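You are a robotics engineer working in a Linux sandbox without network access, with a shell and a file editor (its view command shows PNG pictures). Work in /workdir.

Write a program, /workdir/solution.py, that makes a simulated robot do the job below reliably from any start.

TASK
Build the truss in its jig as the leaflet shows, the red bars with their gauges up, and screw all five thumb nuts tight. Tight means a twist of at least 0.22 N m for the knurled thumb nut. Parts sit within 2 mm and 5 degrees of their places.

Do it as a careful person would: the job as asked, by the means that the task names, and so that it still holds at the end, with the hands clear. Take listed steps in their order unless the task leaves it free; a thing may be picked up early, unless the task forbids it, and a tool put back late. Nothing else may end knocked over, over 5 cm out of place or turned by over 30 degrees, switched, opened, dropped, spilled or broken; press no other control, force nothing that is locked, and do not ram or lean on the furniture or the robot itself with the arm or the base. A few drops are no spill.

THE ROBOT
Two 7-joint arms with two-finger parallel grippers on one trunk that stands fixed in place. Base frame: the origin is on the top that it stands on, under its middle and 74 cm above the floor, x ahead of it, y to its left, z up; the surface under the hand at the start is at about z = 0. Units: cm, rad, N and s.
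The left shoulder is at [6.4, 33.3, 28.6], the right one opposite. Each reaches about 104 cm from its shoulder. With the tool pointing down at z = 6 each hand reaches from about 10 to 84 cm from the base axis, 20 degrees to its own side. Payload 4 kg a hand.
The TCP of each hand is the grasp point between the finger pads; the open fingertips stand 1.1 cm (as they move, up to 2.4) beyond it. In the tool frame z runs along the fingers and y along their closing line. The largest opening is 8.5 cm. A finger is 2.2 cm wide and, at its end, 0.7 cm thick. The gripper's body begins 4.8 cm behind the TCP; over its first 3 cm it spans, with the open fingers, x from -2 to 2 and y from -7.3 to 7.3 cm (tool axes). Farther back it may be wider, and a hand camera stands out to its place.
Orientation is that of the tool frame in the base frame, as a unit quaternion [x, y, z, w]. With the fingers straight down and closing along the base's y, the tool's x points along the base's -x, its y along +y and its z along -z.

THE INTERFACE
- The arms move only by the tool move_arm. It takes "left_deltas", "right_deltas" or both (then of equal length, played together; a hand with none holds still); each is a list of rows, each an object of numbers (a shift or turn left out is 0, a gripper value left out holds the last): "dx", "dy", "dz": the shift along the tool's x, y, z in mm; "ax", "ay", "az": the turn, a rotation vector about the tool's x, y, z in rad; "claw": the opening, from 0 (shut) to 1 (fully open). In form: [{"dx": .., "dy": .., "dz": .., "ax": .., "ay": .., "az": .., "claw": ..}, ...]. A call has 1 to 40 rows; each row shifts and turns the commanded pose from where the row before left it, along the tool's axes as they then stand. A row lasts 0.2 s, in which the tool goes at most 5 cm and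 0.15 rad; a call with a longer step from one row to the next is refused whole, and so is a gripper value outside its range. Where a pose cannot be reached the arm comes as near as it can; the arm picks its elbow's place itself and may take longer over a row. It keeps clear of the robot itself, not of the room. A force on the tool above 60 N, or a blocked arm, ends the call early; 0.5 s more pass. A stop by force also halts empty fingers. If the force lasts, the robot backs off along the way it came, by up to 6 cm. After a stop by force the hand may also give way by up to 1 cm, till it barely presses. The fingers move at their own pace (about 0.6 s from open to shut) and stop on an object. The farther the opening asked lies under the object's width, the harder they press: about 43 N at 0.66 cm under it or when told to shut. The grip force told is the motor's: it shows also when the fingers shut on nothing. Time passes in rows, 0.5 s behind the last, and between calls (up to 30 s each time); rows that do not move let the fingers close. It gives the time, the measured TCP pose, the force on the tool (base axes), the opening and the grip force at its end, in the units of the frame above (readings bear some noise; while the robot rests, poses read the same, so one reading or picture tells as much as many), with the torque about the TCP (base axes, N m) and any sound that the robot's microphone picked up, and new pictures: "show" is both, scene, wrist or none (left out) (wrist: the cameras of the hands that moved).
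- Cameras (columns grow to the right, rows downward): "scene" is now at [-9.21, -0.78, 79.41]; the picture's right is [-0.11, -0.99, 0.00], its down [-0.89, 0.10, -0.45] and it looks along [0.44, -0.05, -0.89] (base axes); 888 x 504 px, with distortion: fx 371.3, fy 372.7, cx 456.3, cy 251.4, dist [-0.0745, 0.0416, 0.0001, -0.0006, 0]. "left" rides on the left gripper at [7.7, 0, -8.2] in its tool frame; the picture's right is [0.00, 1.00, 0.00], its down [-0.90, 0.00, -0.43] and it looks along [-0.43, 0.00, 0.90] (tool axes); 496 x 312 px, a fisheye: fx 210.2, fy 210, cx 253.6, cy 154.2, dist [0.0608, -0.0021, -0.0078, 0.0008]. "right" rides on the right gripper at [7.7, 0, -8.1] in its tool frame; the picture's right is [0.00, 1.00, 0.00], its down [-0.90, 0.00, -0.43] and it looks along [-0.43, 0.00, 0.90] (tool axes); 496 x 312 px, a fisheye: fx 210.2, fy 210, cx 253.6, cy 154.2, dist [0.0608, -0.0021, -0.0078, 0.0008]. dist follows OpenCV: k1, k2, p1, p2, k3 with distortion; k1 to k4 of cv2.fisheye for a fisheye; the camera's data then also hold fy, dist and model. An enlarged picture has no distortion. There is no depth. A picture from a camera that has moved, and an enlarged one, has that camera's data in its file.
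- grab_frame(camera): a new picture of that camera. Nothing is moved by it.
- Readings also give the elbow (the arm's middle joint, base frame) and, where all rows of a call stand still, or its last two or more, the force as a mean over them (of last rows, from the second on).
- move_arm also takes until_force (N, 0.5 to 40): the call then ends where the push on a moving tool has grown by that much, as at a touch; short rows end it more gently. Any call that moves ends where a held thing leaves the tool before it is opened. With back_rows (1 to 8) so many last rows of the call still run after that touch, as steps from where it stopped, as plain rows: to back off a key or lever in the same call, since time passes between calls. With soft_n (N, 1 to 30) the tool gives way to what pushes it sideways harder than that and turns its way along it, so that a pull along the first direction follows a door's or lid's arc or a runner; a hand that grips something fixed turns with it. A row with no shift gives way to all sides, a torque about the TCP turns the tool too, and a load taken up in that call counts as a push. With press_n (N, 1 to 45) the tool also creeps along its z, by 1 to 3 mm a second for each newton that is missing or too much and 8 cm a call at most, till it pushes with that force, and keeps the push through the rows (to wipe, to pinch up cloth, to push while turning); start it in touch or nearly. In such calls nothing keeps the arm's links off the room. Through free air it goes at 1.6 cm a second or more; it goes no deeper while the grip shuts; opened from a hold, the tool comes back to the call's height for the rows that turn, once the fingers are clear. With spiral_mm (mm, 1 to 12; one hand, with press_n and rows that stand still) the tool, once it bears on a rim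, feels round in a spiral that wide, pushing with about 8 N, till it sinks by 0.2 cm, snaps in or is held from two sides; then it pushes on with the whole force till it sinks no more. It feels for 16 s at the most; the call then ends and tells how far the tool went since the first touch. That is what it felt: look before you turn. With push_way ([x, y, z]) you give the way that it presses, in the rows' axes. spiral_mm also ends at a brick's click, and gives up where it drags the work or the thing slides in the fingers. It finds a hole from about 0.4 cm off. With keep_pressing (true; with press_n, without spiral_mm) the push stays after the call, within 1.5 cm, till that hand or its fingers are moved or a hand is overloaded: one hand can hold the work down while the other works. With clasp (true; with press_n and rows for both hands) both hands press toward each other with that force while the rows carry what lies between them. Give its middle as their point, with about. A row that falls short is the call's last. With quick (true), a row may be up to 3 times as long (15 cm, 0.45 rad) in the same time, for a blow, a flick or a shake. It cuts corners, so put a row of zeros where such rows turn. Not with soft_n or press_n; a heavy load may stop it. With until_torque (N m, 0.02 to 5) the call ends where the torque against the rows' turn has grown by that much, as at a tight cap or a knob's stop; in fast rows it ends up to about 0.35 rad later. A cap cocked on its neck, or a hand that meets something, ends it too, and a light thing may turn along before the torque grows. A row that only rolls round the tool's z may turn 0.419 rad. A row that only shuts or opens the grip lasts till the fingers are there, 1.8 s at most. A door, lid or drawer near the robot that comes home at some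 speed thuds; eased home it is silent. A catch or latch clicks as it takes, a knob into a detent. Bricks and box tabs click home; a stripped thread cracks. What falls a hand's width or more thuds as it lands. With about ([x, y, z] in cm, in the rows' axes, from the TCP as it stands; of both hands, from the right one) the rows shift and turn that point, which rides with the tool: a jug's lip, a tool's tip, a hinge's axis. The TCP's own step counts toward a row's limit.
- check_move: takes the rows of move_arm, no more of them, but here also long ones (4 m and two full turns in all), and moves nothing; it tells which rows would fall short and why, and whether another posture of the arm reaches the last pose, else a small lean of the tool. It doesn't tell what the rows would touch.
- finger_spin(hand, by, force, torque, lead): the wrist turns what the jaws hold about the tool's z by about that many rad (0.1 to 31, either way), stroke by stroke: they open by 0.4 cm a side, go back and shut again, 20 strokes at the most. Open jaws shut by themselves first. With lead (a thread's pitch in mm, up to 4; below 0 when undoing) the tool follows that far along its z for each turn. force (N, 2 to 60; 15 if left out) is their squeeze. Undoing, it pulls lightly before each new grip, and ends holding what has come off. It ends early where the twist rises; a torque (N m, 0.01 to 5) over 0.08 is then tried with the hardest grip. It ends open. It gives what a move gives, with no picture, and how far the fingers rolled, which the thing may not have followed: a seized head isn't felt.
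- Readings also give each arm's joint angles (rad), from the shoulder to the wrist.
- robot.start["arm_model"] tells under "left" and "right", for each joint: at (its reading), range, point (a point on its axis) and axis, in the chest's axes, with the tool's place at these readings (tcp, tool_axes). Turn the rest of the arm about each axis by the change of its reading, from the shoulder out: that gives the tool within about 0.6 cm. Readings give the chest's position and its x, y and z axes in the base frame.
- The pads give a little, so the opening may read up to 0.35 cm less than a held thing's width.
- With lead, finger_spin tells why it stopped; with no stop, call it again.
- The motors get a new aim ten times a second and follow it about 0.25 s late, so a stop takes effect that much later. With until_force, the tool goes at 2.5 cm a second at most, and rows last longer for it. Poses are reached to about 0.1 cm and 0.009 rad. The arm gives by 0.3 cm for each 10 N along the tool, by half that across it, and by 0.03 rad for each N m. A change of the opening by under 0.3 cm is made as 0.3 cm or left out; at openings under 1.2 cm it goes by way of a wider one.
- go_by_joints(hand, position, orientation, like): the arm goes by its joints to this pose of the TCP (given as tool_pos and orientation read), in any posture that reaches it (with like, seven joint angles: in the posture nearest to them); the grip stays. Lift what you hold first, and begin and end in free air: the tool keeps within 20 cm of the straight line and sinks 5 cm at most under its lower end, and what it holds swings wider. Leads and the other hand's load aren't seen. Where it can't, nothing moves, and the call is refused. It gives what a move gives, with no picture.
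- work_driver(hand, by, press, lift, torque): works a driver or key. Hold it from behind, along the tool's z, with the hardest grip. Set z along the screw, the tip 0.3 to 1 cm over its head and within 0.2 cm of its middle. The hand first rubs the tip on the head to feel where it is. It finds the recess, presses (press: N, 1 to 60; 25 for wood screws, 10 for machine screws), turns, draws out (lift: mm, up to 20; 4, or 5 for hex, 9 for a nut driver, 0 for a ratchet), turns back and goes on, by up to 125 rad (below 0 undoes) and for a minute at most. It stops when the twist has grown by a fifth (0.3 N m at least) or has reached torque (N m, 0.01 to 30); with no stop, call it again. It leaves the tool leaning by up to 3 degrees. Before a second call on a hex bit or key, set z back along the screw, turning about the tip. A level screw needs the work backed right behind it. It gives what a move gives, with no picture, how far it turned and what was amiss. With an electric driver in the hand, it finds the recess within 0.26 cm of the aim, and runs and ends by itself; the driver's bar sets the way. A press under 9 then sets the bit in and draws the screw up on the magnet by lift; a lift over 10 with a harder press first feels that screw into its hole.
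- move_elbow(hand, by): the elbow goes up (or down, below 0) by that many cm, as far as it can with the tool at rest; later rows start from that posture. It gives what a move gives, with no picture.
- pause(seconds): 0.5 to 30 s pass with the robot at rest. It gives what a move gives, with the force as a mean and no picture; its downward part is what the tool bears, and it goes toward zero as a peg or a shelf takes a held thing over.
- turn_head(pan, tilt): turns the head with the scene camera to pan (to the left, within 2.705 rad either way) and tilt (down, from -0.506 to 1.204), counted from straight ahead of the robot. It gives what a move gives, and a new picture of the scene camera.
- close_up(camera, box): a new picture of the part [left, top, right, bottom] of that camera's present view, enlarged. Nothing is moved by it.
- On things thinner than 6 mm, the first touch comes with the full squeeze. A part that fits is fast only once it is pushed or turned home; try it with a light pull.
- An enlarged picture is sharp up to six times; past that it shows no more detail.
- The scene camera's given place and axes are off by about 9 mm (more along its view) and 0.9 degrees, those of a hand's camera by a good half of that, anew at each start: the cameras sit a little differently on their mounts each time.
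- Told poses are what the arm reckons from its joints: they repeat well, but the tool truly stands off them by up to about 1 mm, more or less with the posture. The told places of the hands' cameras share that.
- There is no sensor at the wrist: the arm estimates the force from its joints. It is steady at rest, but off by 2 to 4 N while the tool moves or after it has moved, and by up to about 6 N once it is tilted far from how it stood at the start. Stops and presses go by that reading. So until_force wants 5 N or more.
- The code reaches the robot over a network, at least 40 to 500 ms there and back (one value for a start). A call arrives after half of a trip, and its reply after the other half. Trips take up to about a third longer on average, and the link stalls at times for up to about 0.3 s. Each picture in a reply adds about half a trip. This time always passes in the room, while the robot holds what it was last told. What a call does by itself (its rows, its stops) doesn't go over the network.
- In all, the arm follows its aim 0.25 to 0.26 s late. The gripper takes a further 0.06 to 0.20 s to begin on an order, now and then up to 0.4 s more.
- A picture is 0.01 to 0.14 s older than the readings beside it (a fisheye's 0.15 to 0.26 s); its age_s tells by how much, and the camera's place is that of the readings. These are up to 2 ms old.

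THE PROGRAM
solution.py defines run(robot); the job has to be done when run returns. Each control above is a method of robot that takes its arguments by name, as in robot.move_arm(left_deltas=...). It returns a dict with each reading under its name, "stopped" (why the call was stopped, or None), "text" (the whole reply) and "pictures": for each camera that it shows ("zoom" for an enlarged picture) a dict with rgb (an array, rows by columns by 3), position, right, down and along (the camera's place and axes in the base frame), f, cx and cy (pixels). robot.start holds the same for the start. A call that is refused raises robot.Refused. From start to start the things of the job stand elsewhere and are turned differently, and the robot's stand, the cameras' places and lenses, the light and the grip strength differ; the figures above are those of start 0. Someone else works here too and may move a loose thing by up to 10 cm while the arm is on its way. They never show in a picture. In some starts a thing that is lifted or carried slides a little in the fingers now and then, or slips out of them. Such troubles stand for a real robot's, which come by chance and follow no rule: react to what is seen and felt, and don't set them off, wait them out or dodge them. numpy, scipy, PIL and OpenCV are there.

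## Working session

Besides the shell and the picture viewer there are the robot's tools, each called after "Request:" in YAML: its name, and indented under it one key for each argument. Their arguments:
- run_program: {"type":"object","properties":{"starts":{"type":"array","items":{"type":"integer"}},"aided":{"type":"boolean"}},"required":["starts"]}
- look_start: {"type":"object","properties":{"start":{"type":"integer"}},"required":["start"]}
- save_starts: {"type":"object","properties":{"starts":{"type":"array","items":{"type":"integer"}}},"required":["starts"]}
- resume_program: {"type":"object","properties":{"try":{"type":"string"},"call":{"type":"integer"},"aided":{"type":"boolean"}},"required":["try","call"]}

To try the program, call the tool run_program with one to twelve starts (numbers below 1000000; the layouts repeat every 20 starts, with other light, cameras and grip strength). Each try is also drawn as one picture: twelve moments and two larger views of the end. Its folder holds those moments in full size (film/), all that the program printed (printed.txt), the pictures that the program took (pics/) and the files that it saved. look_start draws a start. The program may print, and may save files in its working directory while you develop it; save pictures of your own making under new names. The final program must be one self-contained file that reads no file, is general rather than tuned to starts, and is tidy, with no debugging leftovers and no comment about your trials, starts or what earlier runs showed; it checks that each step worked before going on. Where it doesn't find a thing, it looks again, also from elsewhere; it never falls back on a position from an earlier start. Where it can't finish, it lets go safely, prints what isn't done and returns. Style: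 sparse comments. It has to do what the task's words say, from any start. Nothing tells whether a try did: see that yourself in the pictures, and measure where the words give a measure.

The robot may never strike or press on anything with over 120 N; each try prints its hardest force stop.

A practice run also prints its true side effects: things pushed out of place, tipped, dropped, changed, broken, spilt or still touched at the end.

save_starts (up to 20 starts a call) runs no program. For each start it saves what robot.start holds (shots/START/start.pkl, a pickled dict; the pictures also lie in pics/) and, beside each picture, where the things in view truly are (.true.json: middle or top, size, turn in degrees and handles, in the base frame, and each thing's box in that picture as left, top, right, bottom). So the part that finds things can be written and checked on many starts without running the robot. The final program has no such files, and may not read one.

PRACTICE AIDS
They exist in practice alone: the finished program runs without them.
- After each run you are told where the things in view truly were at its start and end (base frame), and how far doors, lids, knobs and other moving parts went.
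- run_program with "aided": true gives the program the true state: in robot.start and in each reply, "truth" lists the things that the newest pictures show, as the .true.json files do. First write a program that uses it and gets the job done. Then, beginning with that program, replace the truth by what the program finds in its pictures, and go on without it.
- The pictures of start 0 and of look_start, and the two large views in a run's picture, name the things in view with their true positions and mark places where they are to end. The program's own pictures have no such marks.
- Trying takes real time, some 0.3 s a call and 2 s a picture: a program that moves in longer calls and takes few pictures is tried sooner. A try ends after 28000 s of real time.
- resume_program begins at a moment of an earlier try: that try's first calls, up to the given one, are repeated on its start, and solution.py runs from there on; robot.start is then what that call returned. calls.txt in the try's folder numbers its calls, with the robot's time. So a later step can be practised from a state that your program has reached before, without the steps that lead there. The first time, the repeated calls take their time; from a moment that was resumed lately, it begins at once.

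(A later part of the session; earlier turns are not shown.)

Request:
run_program:
  starts: [120,123,124,129,130,131,133,135,136,137]
  aided: true

```text
start 120: the program ran to its end; ended at 919 s after 556 calls; force stops 0; side effects: none; picture: runs/023_start120/film.png
truly, at the start (base frame, cm): truss jig middle [31.2, -3.9, 1.3], turned 171.0 degrees; gusset plate middle [43.5, 32.7, 2.2], turned -90.0 degrees; gusset plate middle [43.1, 19.1, 1.9], turned 175.0 degrees; gusset plate middle [34.9, 34.9, 2.2], turned -147.0 degrees; gusset plate middle [35.0, 24.3, 2.2], turned -90.0 degrees; gusset plate middle [21.8, 33.5, 2.0], turned -74.0 degrees; chord bar middle [42.5, -24.3, 2.1], turned 0.0 degrees; chord bar middle [42.5, -34.5, 2.1], turned 0.0 degrees; chord bar middle [42.5, -41.3, 2.1], turned 0.0 degrees; plain bar middle [42.5, -31.1, 2.1], turned 0.0 degrees; plain bar middle [42.5, -44.7, 2.1], turned 0.0 degrees; gauged bar middle [42.5, -27.7, 2.1], turned 0.0 degrees; gauged bar middle [42.5, -37.9, 2.1], turned 0.0 degrees; load hanger middle [26.7, 24.3, 1.9], turned -90.0 degrees; knurled thumb nut middle [30.6, -27.3, 1.6], turned -70.0 degrees; knurled thumb nut middle [31.5, -34.5, 1.6], turned -90.0 degrees
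truly, at the end (base frame, cm): truss jig middle [31.2, -3.9, 1.3], turned 171.0 degrees; gusset plate middle [19.0, 2.4, 2.8], turned -131.0 degrees; gusset plate middle [44.7, -1.5, 2.8], turned 170.0 degrees; gusset plate middle [36.6, -11.7, 2.8], turned 169.0 degrees; gusset plate middle [31.9, 0.4, 2.8], turned -131.0 degrees; gusset plate middle [23.7, -9.7, 2.8], turned 109.0 degrees; chord bar middle [38.3, -0.6, 2.9], turned -8.0 degrees; chord bar middle [25.5, 1.4, 2.9], turned -8.0 degrees; chord bar middle [30.1, -10.7, 2.9], turned -8.0 degrees; plain bar middle [34.2, -5.6, 2.9], turned 112.0 degrees; plain bar middle [21.4, -3.6, 2.9], turned 112.0 degrees; gauged bar middle [40.6, -6.6, 2.9], turned 52.0 degrees; gauged bar middle [27.8, -4.6, 2.9], turned 52.0 degrees; load hanger middle [32.4, 3.6, 2.9], turned 171.0 degrees; knurled thumb nut middle [44.7, -1.5, 4.6], turned -179.0 degrees; knurled thumb nut middle [23.7, -9.7, 4.6], turned -119.0 degrees
The truss is built and its five nuts are tight.

start 123: the program ran to its end; ended at 1254 s after 574 calls; force stops 0; side effects: none; picture: runs/023_start123/film.png
truly, at the start (base frame, cm): truss jig middle [31.0, 3.5, 1.3], turned -90.0 degrees; gusset plate middle [38.6, 38.9, 2.2], turned -92.0 degrees; gusset plate middle [38.4, 30.5, 2.2], turned -92.0 degrees; gusset plate middle [30.2, 39.2, 2.2], turned -92.0 degrees; gusset plate middle [29.9, 30.8, 2.2], turned -92.0 degrees; gusset plate middle [19.6, 39.7, 2.2], turned 20.0 degrees; chord bar middle [37.5, -19.3, 2.1], turned 0.0 degrees; chord bar middle [37.5, -29.5, 2.1], turned 0.0 degrees; chord bar middle [37.5, -36.3, 2.1], turned 0.0 degrees; plain bar middle [37.5, -26.1, 2.1], turned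 0.0 degrees; plain bar middle [37.5, -39.7, 2.1], turned 0.0 degrees; gauged bar middle [37.5, -22.7, 2.1], turned 0.0 degrees; gauged bar middle [37.5, -32.9, 2.1], turned 0.0 degrees; load hanger middle [21.5, 31.1, 1.9], turned -92.0 degrees; knurled thumb nut middle [25.1, -17.2, 1.6], turned -78.0 degrees; knurled thumb nut middle [26.2, -24.0, 1.6], turned 108.0 degrees
truly, at the end (base frame, cm): truss jig middle [31.0, 3.5, 1.3], turned -90.0 degrees; gusset plate middle [37.8, 10.0, 2.8], turned -91.0 degrees; gusset plate middle [26.6, 3.5, 2.8], turned -152.0 degrees; gusset plate middle [26.6, -9.5, 2.8], turned 148.0 degrees; gusset plate middle [26.6, 16.5, 2.8], turned -92.0 degrees; gusset plate middle [37.9, -3.0, 2.8], turned -32.0 degrees; chord bar middle [26.6, 10.0, 2.9], turned 91.0 degrees; chord bar middle [26.6, -3.0, 2.9], turned 91.0 degrees; chord bar middle [37.9, 3.5, 2.9], turned 91.0 degrees; plain bar middle [32.2, 6.7, 2.9], turned 30.0 degrees; plain bar middle [32.3, -6.3, 2.9], turned 31.0 degrees; gauged bar middle [32.2, 13.2, 2.9], turned 150.0 degrees; gauged bar middle [32.2, 0.2, 2.9], turned -30.0 degrees; load hanger middle [23.4, 3.5, 2.9], turned -90.0 degrees; knurled thumb nut middle [26.6, 16.5, 4.5], turned -147.0 degrees; knurled thumb nut middle [26.6, 3.5, 4.6], turned -19.0 degrees
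The truss is built and its five nuts are tight.

start 124: the program ran to its end; ended at 1287 s after 747 calls; force stops 0; side effects: none; picture: runs/023_start124/film.png
truly, at the start (base frame, cm): truss jig middle [31.0, 8.5, 1.3], turned -90.0 degrees; gusset plate middle [37.8, 41.4, 2.2], turned -87.0 degrees; gusset plate middle [38.3, 33.0, 2.2], turned -87.0 degrees; gusset plate middle [29.3, 40.9, 2.2], turned -87.0 degrees; gusset plate middle [29.8, 32.5, 2.2], turned -87.0 degrees; gusset plate middle [21.4, 43.3, 2.2], turned 50.0 degrees; chord bar middle [37.5, -14.3, 2.1], turned 0.0 degrees; chord bar middle [37.5, -24.5, 2.1], turned 0.0 degrees; chord bar middle [37.5, -31.3, 2.1], turned 0.0 degrees; plain bar middle [37.5, -21.1, 2.1], turned 0.0 degrees; plain bar middle [37.5, -34.7, 2.1], turned 0.0 degrees; gauged bar middle [37.5, -17.7, 2.1], turned 0.0 degrees; gauged bar middle [37.5, -27.9, 2.1], turned 0.0 degrees; load hanger middle [21.4, 32.1, 1.9], turned -87.0 degrees; knurled thumb nut middle [24.5, -16.2, 1.6], turned -13.0 degrees; knurled thumb nut middle [26.5, -24.5, 1.6], turned -90.0 degrees
truly, at the end (base frame, cm): truss jig middle [31.0, 8.5, 1.3], turned -90.0 degrees; gusset plate middle [37.8, 15.0, 2.8], turned -151.0 degrees; gusset plate middle [26.6, 8.5, 2.8], turned -152.0 degrees; gusset plate middle [26.6, -4.5, 2.8], turned -92.0 degrees; gusset plate middle [26.7, 21.5, 2.8], turned -90.0 degrees; gusset plate middle [37.9, 2.0, 2.8], turned -93.0 degrees; chord bar middle [26.7, 15.0, 2.9], turned -90.0 degrees; chord bar middle [26.6, 2.0, 2.9], turned 90.0 degrees; chord bar middle [37.9, 8.5, 2.9], turned 91.0 degrees; plain bar middle [32.2, 11.7, 2.9], turned 30.0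 degrees; plain bar middle [32.2, -1.3, 2.9], turned 30.0 degrees; gauged bar middle [32.3, 18.2, 2.9], turned 150.0 degrees; gauged bar middle [32.2, 5.2, 2.9], turned -29.0 degrees; load hanger middle [23.4, 8.5, 2.9], turned -90.0 degrees; knurled thumb nut middle [26.7, 21.5, 4.5], turned -100.0 degrees; knurled thumb nut middle [26.6, 8.5, 4.6], turned 138.0 degrees
The truss is built and its five nuts are tight.

start 129: the program ran to its end; ended at 1415 s after 729 calls; force stops 0; side effects: none; picture: runs/023_start129/film.png
truly, at the start (base frame, cm): truss jig middle [30.9, 5.7, 1.3], turned 172.0 degrees; gusset plate middle [43.4, 39.9, 2.2], turned -87.0 degrees; gusset plate middle [43.8, 31.6, 2.2], turned -87.0 degrees; gusset plate middle [33.8, 40.3, 2.2], turned 166.0 degrees; gusset plate middle [35.3, 31.2, 2.2], turned -87.0 degrees; gusset plate middle [23.1, 41.0, 2.2], turned 48.0 degrees; chord bar middle [42.5, -19.3, 2.1], turned 0.0 degrees; chord bar middle [42.5, -29.5, 2.1], turned 0.0 degrees; chord bar middle [42.5, -36.3, 2.1], turned 0.0 degrees; plain bar middle [42.5, -26.1, 2.1], turned 0.0 degrees; plain bar middle [42.5, -39.7, 2.1], turned 0.0 degrees; gauged bar middle [42.5, -22.7, 2.1], turned 0.0 degrees; gauged bar middle [42.5, -32.9, 2.1], turned 0.0 degrees; load hanger middle [27.0, 30.8, 1.9], turned -87.0 degrees; knurled thumb nut middle [31.9, -19.4, 1.6], turned 50.0 degrees; knurled thumb nut middle [31.5, -29.5, 1.6], turned -90.0 degrees
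truly, at the end (base frame, cm): truss jig middle [30.9, 5.7, 1.3], turned 172.0 degrees; gusset plate middle [36.4, -2.0, 2.8], turned 169.0 degrees; gusset plate middle [31.5, 10.0, 2.8], turned -71.0 degrees; gusset plate middle [18.7, 11.9, 2.8], turned -9.0 degrees; gusset plate middle [44.4, 8.2, 2.8], turned -69.0 degrees; gusset plate middle [23.5, -0.2, 2.8], turned 171.0 degrees; chord bar middle [38.0, 9.1, 2.9], turned 172.0 degrees; chord bar middle [25.1, 11.0, 2.9], turned -8.0 degrees; chord bar middle [30.0, -1.1, 2.9], turned -8.0 degrees; plain bar middle [33.9, 4.0, 2.9], turned 112.0 degrees; plain bar middle [21.1, 5.9, 2.9], turned 112.0 degrees; gauged bar middle [40.4, 3.1, 2.9], turned 52.0 degrees; gauged bar middle [27.5, 5.0, 2.9], turned 53.0 degrees; load hanger middle [32.0, 13.3, 2.9], turned 172.0 degrees; knurled thumb nut middle [44.4, 8.2, 4.5], turned -68.0 degrees; knurled thumb nut middle [18.7, 11.9, 4.5], turned -140.0 degrees
The truss is built and its five nuts are tight.

start 130: the program ran to its end; ended at 1017 s after 580 calls; force stops 0; side effects: none; picture: runs/023_start130/film.png
truly, at the start (base frame, cm): truss jig middle [29.0, 10.9, 1.3], turned 8.0 degrees; gusset plate middle [38.5, 42.7, 2.2], turned -90.0 degrees; gusset plate middle [36.3, 29.1, 1.9], turned -2.0 degrees; gusset plate middle [30.1, 43.6, 2.2], turned -36.0 degrees; gusset plate middle [30.0, 34.3, 2.2], turned -90.0 degrees; gusset plate middle [21.5, 42.7, 2.2], turned -90.0 degrees; chord bar middle [37.5, -14.3, 2.1], turned 0.0 degrees; chord bar middle [37.5, -24.5, 2.1], turned 0.0 degrees; chord bar middle [37.5, -31.3, 2.1], turned 0.0 degrees; plain bar middle [37.5, -21.1, 2.1], turned 0.0 degrees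; plain bar middle [37.5, -34.7, 2.1], turned 0.0 degrees; gauged bar middle [37.5, -17.7, 2.1], turned 0.0 degrees; gauged bar middle [37.5, -27.9, 2.1], turned 0.0 degrees; load hanger middle [21.7, 34.3, 1.9], turned -90.0 degrees; knurled thumb nut middle [26.5, -16.0, 1.6], turned -90.0 degrees; knurled thumb nut middle [26.5, -24.5, 1.6], turned -90.0 degrees
truly, at the end (base frame, cm): truss jig middle [29.0, 10.9, 1.3], turned 8.0 degrees; gusset plate middle [34.4, 18.6, 2.8], turned -172.0 degrees; gusset plate middle [16.7, 4.7, 2.8], turned 8.0 degrees; gusset plate middle [21.6, 16.8, 2.8], turned -112.0 degrees; gusset plate middle [29.6, 6.6, 2.8], turned -172.0 degrees; gusset plate middle [42.5, 8.3, 2.8], turned -52.0 degrees; chord bar middle [23.1, 5.6, 2.9], turned 8.0 degrees; chord bar middle [36.0, 7.4, 2.9], turned 8.0 degrees; chord bar middle [28.0, 17.7, 2.9], turned 8.0 degrees; plain bar middle [25.6, 11.7, 2.9], turned 128.0 degrees; plain bar middle [38.4, 13.5, 2.9], turned 128.0 degrees; gauged bar middle [19.1, 10.8, 2.9], turned 68.0 degrees; gauged bar middle [32.0, 12.6, 2.9], turned 68.0 degrees; load hanger middle [30.0, 3.3, 2.9], turned 8.0 degrees; knurled thumb nut middle [16.7, 4.7, 4.6], turned -160.0 degrees; knurled thumb nut middle [29.6, 6.6, 4.5], turned 166.0 degrees
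The truss is built and its five nuts are tight.

start 131: the program ran to its end; ended at 1421 s after 783 calls; force stops 0; side effects: none; picture: runs/023_start131/film.png
truly, at the start (base frame, cm): truss jig middle [25.7, 10.1, 1.3], turned -92.0 degrees; gusset plate middle [38.5, 42.7, 2.2], turned -90.0 degrees; gusset plate middle [38.5, 34.3, 2.2], turned -90.0 degrees; gusset plate middle [28.2, 43.3, 2.2], turned 13.0 degrees; gusset plate middle [30.0, 34.3, 2.2], turned -90.0 degrees; gusset plate middle [20.1, 45.7, 2.2], turned 22.0 degrees; chord bar middle [37.4, -14.9, 2.1], turned -1.0 degrees; chord bar middle [37.1, -25.1, 2.1], turned -1.0 degrees; chord bar middle [37.0, -31.9, 2.1], turned -1.0 degrees; plain bar middle [37.2, -21.7, 2.1], turned -1.0 degrees; plain bar middle [36.9, -35.3, 2.1], turned -1.0 degrees; gauged bar middle [37.3, -18.3, 2.1], turned -1.0 degrees; gauged bar middle [37.1, -28.5, 2.1], turned -1.0 degrees; load hanger middle [21.7, 34.3, 1.9], turned -90.0 degrees; knurled thumb nut middle [26.3, -16.4, 1.6], turned -91.0 degrees; knurled thumb nut middle [26.1, -24.9, 1.6], turned -91.0 degrees
truly, at the end (base frame, cm): truss jig middle [25.7, 10.1, 1.3], turned -92.0 degrees; gusset plate middle [32.4, 3.4, 2.8], turned -152.0 degrees; gusset plate middle [21.3, 10.2, 2.8], turned -153.0 degrees; gusset plate middle [21.0, -2.8, 2.8], turned -94.0 degrees; gusset plate middle [21.6, 23.2, 2.8], turned -93.0 degrees; gusset plate middle [32.7, 16.4, 2.8], turned -94.0 degrees; chord bar middle [21.5, 16.7, 2.9], turned 89.0 degrees; chord bar middle [21.2, 3.7, 2.9], turned 89.0 degrees; chord bar middle [32.5, 9.9, 2.9], turned 89.0 degrees; plain bar middle [27.0, 13.3, 2.9], turned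 29.0 degrees; plain bar middle [26.6, 0.3, 2.9], turned 29.0 degrees; gauged bar middle [27.2, 19.8, 2.9], turned -31.0 degrees; gauged bar middle [26.8, 6.8, 2.9], turned 149.0 degrees; load hanger middle [18.1, 10.4, 2.9], turned 87.0 degrees; knurled thumb nut middle [21.6, 23.2, 4.5], turned 168.0 degrees; knurled thumb nut middle [21.0, -2.8, 4.5], turned 166.0 degrees
The truss is built and its five nuts are tight.

start 133: the program ran to its end; ended at 1302 s after 641 calls; force stops 0; side effects: none; picture: runs/023_start133/film.png
truly, at the start (base frame, cm): truss jig middle [28.3, 0.8, 1.3], turned -161.0 degrees; gusset plate middle [42.5, 40.6, 2.2], turned 87.0 degrees; gusset plate middle [43.4, 33.1, 2.2], turned 13.0 degrees; gusset plate middle [34.6, 37.4, 2.2], turned -86.0 degrees; gusset plate middle [35.2, 29.0, 2.2], turned -86.0 degrees; gusset plate middle [25.2, 39.9, 2.2], turned -107.0 degrees; chord bar middle [42.9, -20.6, 2.1], turned -2.0 degrees; chord bar middle [42.5, -30.8, 2.1], turned -2.0 degrees; chord bar middle [42.3, -37.6, 2.1], turned -2.0 degrees; plain bar middle [42.6, -27.4, 2.1], turned -2.0 degrees; plain bar middle [42.2, -41.0, 2.1], turned -2.0 degrees; gauged bar middle [42.8, -24.0, 2.1], turned -2.0 degrees; gauged bar middle [42.4, -34.2, 2.1], turned -2.0 degrees; load hanger middle [26.8, 28.5, 1.9], turned -86.0 degrees; knurled thumb nut middle [27.4, -20.1, 1.6], turned 170.0 degrees; knurled thumb nut middle [31.5, -30.5, 1.6], turned -92.0 degrees
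truly, at the end (base frame, cm): truss jig middle [28.3, 0.8, 1.3], turned -161.0 degrees; gusset plate middle [24.4, -7.8, 2.8], turned 17.0 degrees; gusset plate middle [26.9, 4.9, 2.8], turned -42.0 degrees; gusset plate middle [14.6, 0.7, 2.8], turned -161.0 degrees; gusset plate middle [39.2, 9.2, 2.8], turned -101.0 degrees; gusset plate middle [36.7, -3.6, 2.8], turned 77.0 degrees; chord bar middle [33.1, 7.0, 2.9], turned 19.0 degrees; chord bar middle [20.7, 2.8, 2.9], turned 19.0 degrees; chord bar middle [30.5, -5.7, 2.9], turned 20.0 degrees; plain bar middle [31.8, 0.7, 2.9], turned 139.0 degrees; plain bar middle [19.5, -3.5, 2.9], turned 140.0 degrees; gauged bar middle [38.0, 2.8, 2.9], turned 80.0 degrees; gauged bar middle [25.7, -1.4, 2.9], turned 79.0 degrees; load hanger middle [25.9, 8.0, 2.9], turned -161.0 degrees; knurled thumb nut middle [39.2, 9.2, 4.6], turned 174.0 degrees; knurled thumb nut middle [26.9, 4.9, 4.6], turned -158.0 degrees
The truss is built and its five nuts are tight.

start 135: the program ran to its end; ended at 1873 s after 677 calls; force stops 0; side effects: none; picture: runs/023_start135/film.png
truly, at the start (base frame, cm): truss jig middle [23.7, 8.4, 1.3], turned 91.0 degrees; gusset plate middle [38.0, 41.9, 2.2], turned -125.0 degrees; gusset plate middle [37.7, 32.1, 2.2], turned -166.0 degrees; gusset plate middle [26.8, 44.5, 2.2], turned 8.0 degrees; gusset plate middle [30.0, 34.3, 2.2], turned -90.0 degrees; gusset plate middle [19.7, 48.2, 1.9], turned -175.0 degrees; chord bar middle [37.5, -14.3, 2.1], turned 0.0 degrees; chord bar middle [37.5, -24.5, 2.1], turned 0.0 degrees; chord bar middle [37.5, -31.3, 2.1], turned 0.0 degrees; plain bar middle [37.5, -21.1, 2.1], turned 0.0 degrees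; plain bar middle [37.5, -34.7, 2.1], turned 0.0 degrees; gauged bar middle [37.5, -17.7, 2.1], turned 0.0 degrees; gauged bar middle [37.5, -27.9, 2.1], turned 0.0 degrees; load hanger middle [21.7, 34.3, 1.9], turned -90.0 degrees; knurled thumb nut middle [27.9, -14.7, 1.6], turned -87.0 degrees; knurled thumb nut middle [26.5, -24.5, 1.6], turned -90.0 degrees
truly, at the end (base frame, cm): truss jig middle [23.7, 8.4, 1.3], turned 92.0 degrees; gusset plate middle [27.8, 21.6, 2.8], turned 92.0 degrees; gusset plate middle [28.5, -4.4, 2.8], turned 152.0 degrees; gusset plate middle [17.1, 1.7, 2.8], turned -28.0 degrees; gusset plate middle [28.1, 8.6, 2.8], turned 152.0 degrees; gusset plate middle [16.7, 14.7, 2.8], turned 152.0 degrees; chord bar middle [28.3, 2.1, 2.9], turned 91.0 degrees; chord bar middle [27.9, 15.1, 2.9], turned 91.0 degrees; chord bar middle [16.9, 8.2, 2.9], turned 92.0 degrees; plain bar middle [32.1, -8.8, 0.3], turned 3.0 degrees; plain bar middle [37.5, -35.0, 2.1], turned 0.0 degrees; gauged bar middle [37.5, -18.0, 2.1], turned 0.0 degrees; gauged bar middle [37.5, -28.2, 2.1], turned 0.0 degrees; load hanger middle [21.6, 34.3, 1.9], turned -90.0 degrees; knurled thumb nut middle [28.0, -15.0, 1.6], turned -87.0 degrees; knurled thumb nut middle [26.5, -24.8, 1.6], turned -90.0 degrees
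Giving up: a white bar could not be fitted.
Not done: 2 x white bar not in its place, 2 x red bar not in its place, 1 x load hanger not in its place, 5 x thumb nut not in its place.

start 136: the program ran to its end; ended at 2132 s after 885 calls; force stops 0; side effects: none; picture: runs/023_start136/film.png
truly, at the start (base frame, cm): truss jig middle [25.9, 13.1, 1.3], turned 93.0 degrees; gusset plate middle [38.5, 48.2, 2.2], turned -87.0 degrees; gusset plate middle [39.0, 39.8, 2.2], turned -87.0 degrees; gusset plate middle [30.0, 47.7, 2.2], turned -87.0 degrees; gusset plate middle [28.7, 39.7, 2.2], turned -176.0 degrees; gusset plate middle [19.7, 47.9, 2.2], turned 131.0 degrees; chord bar middle [37.5, -9.3, 2.1], turned 0.0 degrees; chord bar middle [37.5, -19.5, 2.1], turned 0.0 degrees; chord bar middle [37.5, -26.3, 2.1], turned 0.0 degrees; plain bar middle [37.5, -16.1, 2.1], turned 0.0 degrees; plain bar middle [37.5, -29.7, 2.1], turned 0.0 degrees; gauged bar middle [37.5, -12.7, 2.1], turned 0.0 degrees; gauged bar middle [37.5, -22.9, 2.1], turned 0.0 degrees; load hanger middle [22.1, 38.8, 1.9], turned -87.0 degrees; knurled thumb nut middle [24.2, -12.1, 1.6], turned 30.0 degrees; knurled thumb nut middle [23.6, -19.5, 1.6], turned -27.0 degrees
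truly, at the end (base frame, cm): truss jig middle [25.9, 13.1, 1.3], turned 93.0 degrees; gusset plate middle [19.4, 6.1, 2.8], turned 93.0 degrees; gusset plate middle [30.3, 13.3, 2.8], turned -87.0 degrees; gusset plate middle [29.5, 26.3, 2.8], turned 33.0 degrees; gusset plate middle [31.1, 0.4, 2.8], turned 93.0 degrees; gusset plate middle [18.7, 19.1, 2.8], turned 93.0 degrees; chord bar middle [30.7, 6.8, 2.9], turned 94.0 degrees; chord bar middle [29.9, 19.7, 2.9], turned 93.0 degrees; chord bar middle [19.0, 12.6, 2.9], turned 93.0 degrees; plain bar middle [24.8, 9.7, 2.9], turned 33.0 degrees; plain bar middle [26.9, 10.0, 3.5], turned 33.0 degrees; gauged bar middle [37.5, -12.7, 2.1], turned 0.0 degrees; gauged bar middle [37.5, -22.9, 2.1], turned 0.0 degrees; load hanger middle [22.1, 38.8, 1.9], turned -87.0 degrees; knurled thumb nut middle [24.2, -12.1, 1.6], turned 30.0 degrees; knurled thumb nut middle [23.6, -19.5, 1.6], turned -27.0 degrees
Giving up: a white bar could not be fitted.
Not done: 1 x white bar not in its place, 2 x red bar not in its place, 1 x load hanger not in its place, 5 x thumb nut not in its place.

start 137: the program ran to its end; ended at 3152 s after 1319 calls; force stops 0; side effects: none; picture: runs/023_start137/film.png
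truly, at the start (base frame, cm): truss jig middle [25.8, 5.4, 1.3], turned 4.0 degrees; gusset plate middle [37.4, 45.2, 2.2], turned -86.0 degrees; gusset plate middle [37.9, 36.9, 2.2], turned -86.0 degrees; gusset plate middle [30.2, 47.1, 2.2], turned 42.0 degrees; gusset plate middle [29.4, 36.3, 2.2], turned -86.0 degrees; gusset plate middle [18.0, 46.6, 2.2], turned 39.0 degrees; chord bar middle [37.5, -14.3, 2.1], turned 0.0 degrees; chord bar middle [37.5, -24.5, 2.1], turned 0.0 degrees; chord bar middle [37.5, -31.3, 2.1], turned 0.0 degrees; plain bar middle [37.5, -21.1, 2.1], turned 0.0 degrees; plain bar middle [37.5, -34.7, 2.1], turned 0.0 degrees; gauged bar middle [37.5, -17.7, 2.1], turned 0.0 degrees; gauged bar middle [37.5, -27.9, 2.1], turned 0.0 degrees; load hanger middle [21.1, 35.8, 1.9], turned -86.0 degrees; knurled thumb nut middle [26.5, -16.0, 1.6], turned -90.0 degrees; knurled thumb nut middle [26.5, -24.5, 1.6], turned -90.0 degrees
truly, at the end (base frame, cm): truss jig middle [25.8, 5.4, 1.3], turned 4.0 degrees; gusset plate middle [39.1, 1.9, 2.8], turned -178.0 degrees; gusset plate middle [26.1, 1.0, 2.8], turned -178.0 degrees; gusset plate middle [18.9, 11.8, 2.8], turned 2.0 degrees; gusset plate middle [13.1, 0.1, 2.8], turned -118.0 degrees; gusset plate middle [31.8, 12.7, 2.8], turned 63.0 degrees; chord bar middle [25.3, 12.2, 2.9], turned 4.0 degrees; chord bar middle [19.6, 0.5, 2.9], turned 5.0 degrees; chord bar middle [32.6, 1.4, 2.9], turned -176.0 degrees; plain bar middle [22.5, 6.4, 2.9], turned -56.0 degrees; plain bar middle [35.5, 7.3, 2.9], turned 124.0 degrees; gauged bar middle [29.0, 6.9, 2.9], turned 65.0 degrees; gauged bar middle [16.0, 5.9, 2.9], turned 65.0 degrees; load hanger middle [26.3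, -2.2, 2.9], turned 4.0 degrees; knurled thumb nut middle [31.8, 12.7, 4.5], turned -165.0 degrees; knurled thumb nut middle [26.1, 1.0, 4.6], turned 120.0 degrees
The truss is built and its five nuts are tight.
```

```bash
cd /workdir; for d in runs/023_start*; do echo "${d##*start} sab $(grep -c SABOTAGE $d/log.txt) nat $(grep -c 'stop.*left the tool \[' $d/log.txt) slides $(grep -c ' slide ' $d/log.txt) :: $(awk '$2=="seat"{s=$3} $2=="TROUBLE"&&!/sabotage|left the tool/{$1="";$2="";print "s" s substr($0,2,48)}' $d/log.txt | sort | uniq -c | awk '{$1=$1"x"; printf "%s; ",$0}')"; done; awk '$2=="seat"{s=$3} s==8' runs/023_start135/log.txt | grep -v "runs on\| jig \| plate \|level\| seat \|stop st" | cut -c1-140 | head -40
```

```text
120 sab 5 nat 0 slides 0 :: 
123 sab 7 nat 0 slides 0 :: 1x s9 a white bar is not where it was seen; 
124 sab 13 nat 0 slides 1 :: 1x s4 a gusset plate does not show from another side; 1x s7 a blue bar is not where it was seen; 
129 sab 11 nat 0 slides 0 :: 1x s8 the fingers did not close on a white bar; 
130 sab 7 nat 0 slides 0 :: 
131 sab 10 nat 4 slides 0 :: 1x s11 not seated 11; 4x s11 the fingers met something beside a red bar; 
133 sab 6 nat 0 slides 4 :: 1x s5 the fingers did not come down on a blue bar; 1x s5 the fingers met something beside a blue bar; 1x s7 a blue bar does not show from another side; 1x s7 the fingers met something beside a blue bar; 1x s9 a white bar lies out of reach; 
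135 sab 3 nat 0 slides 12 :: 2x s4 a gusset plate does not show from another side; 8x s4 a gusset plate is not where it was seen; 2x s8 the fingers did not come down on a white bar; 12x s8 the fingers met something beside a white bar; 
136 sab 6 nat 0 slides 0 :: 1x s2 a gusset plate is not where it was seen; 1x s4 the fingers did not close on a gusset plate; 2x s9 a white bar does not show from another side; 17x s9 a white bar is not where it was seen; 
137 sab 13 nat 0 slides 4 :: 1x s1 a gusset plate does not show from another side; 1x s11 a red bar is not where it was seen; 3x s4 a gusset plate does not show from another side; 8x s4 a gusset plate is not where it was seen; 3x s4 the fingers did not close on a gusset plate; 1x s5 the fingers did not close on a blue bar; 1x s8 a white bar is not where it was seen; 7x s8 the fingers did not close on a white bar; 1x s8 the fingers met something beside a white bar; 
423/1241   options 267 [(1.36, 'right', 0.0, 0.0), (1.81, 'left', 0.0, 0.0), (1.84, 'right', 0.09, 0.61)]
426/1246    look 0.92 [ 37.431 -21.236   1.93 ] [-0.068 -0.18   0.148] [-0.001 -0.002 -0.001] 0.011
427/1248    snug 1.1 1.96
430/1253   grip right 0.92 39.8 [ 0.031 -0.003 -0.003] [1.5, 0.5, 3.6] [0.209, 0.569, -0.192, 2.211, 0.281, 0.382, -0.634]
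433/1258 SABOTAGE 6 16 8 white bar [28.55 -6.05  8.99]
433/1258 TROUBLE sabotage
439/1266   found white bar [ 29.701 -10.208   1.412] 0.03 1.0
439/1266   found white bar [ 37.533 -34.679   1.72 ] 0.01 1.0
439/1266   options 482 [(0.48, 'right', 0.0, 0.0), (0.7, 'left', 0.0, 0.0), (0.94, 'left', 0.0, 0.0)]
442/1283    look 0.96 [ 30.367 -10.623   0.148] [ 0.666 -0.415 -1.264] [-0.001 -0.041  0.003] 0.01
445/1293    slide [4.362 1.286] [-0.003 -0.014 -0.462] [ 0.    -0.76   2.373]
445/1293 TROUBLE the fingers did not come down on a white bar
449/1301   found white bar [29.668 -8.792  1.387] 0.03 0.97
450/1301   found white bar [ 37.548 -34.995   1.747] 0.01 1.0
450/1301   options 504 [(3.62, 'right', 0.0, 1.84), (3.83, 'left', 0.0, 1.84), (4.02, 'left', 0.17, 2.66)]
453/1315    look 0.96 [30.388 -9.172  0.185] [ 0.72  -0.38  -1.202] [0.001 0.038 0.001] 0.01
454/1318    snug -1.25 1.28
456/1322    met [ 0.061 -0.079 -1.551]
456/1322 TROUBLE the fingers met something beside a white bar
460/1330   found white bar [29.669 -8.791  1.385] 0.03 0.97
461/1330   found white bar [ 37.553 -34.998   1.74 ] 0.01 1.0
461/1330   options 504 [(6.62, 'right', 0.0, 1.84), (6.81, 'left', 0.51, 4.4), (6.83, 'left', 0.0, 1.84)]
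464/1343    look 0.92 [30.386 -9.075  0.212] [ 0.718 -0.283 -1.173] [0.002 0.04  0.   ] 0.011
467/1353    slide [-0.005  0.2  ] [-0.027  0.085 -0.387] [0.415 1.175 2.575]
469/1356   options 494 [(4.54, 'right', 0.09, 3.33), (4.84, 'left', 0.09, 3.33), (4.86, 'right', 0.17, 3.55)]
472/1360    look 0.91 [30.36  -9.146  0.125] [ 0.021 -0.266  0.013] [-0.003  0.003  0.002] 0.004
473/1362    snug -1.28 1.28
475/1366    met [ 0.151 -0.094 -1.54 ]
475/1366 TROUBLE the fingers met something beside a white bar
479/1373   found white bar [29.687 -8.785  1.4  ] 0.03 0.97
480/1373   found white bar [ 37.552 -34.997   1.741] 0.01 1.0
480/1373   options 504 [(6.55, 'right', 0.0, 1.84), (6.76, 'left', 0.0, 1.84), (6.81, 'left', 0.51, 4.4)]
483/1386    look 0.96 [30.4   -9.139  0.154] [ 0.714 -0.354 -1.246] [ 0.003  0.035 -0.   ] 0.007
486/1398    slide [1.787 0.527] [ 0.003  0.049 -0.425] [-0.415  1.175  2.575]
488/1403   options 484 [(3.71, 'right', 0.0, 0.0), (4.12, 'left', 0.0, 0.0), (4.51, 'left', 0.0, 0.0)]
491/1407    look 0.92 [31.404 -9.022  0.059] [-0.755 -0.403 -0.031] [-0.024 -0.003  0.015] 0.024
492/1409    snug -1.38 1.28
494/1413    met [ 0.095 -0.121 -1.577]
494/1413 TROUBLE the fingers met something beside a white bar
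498/1421   found white bar [30.783 -8.671  1.3  ] 0.03 1.0
```

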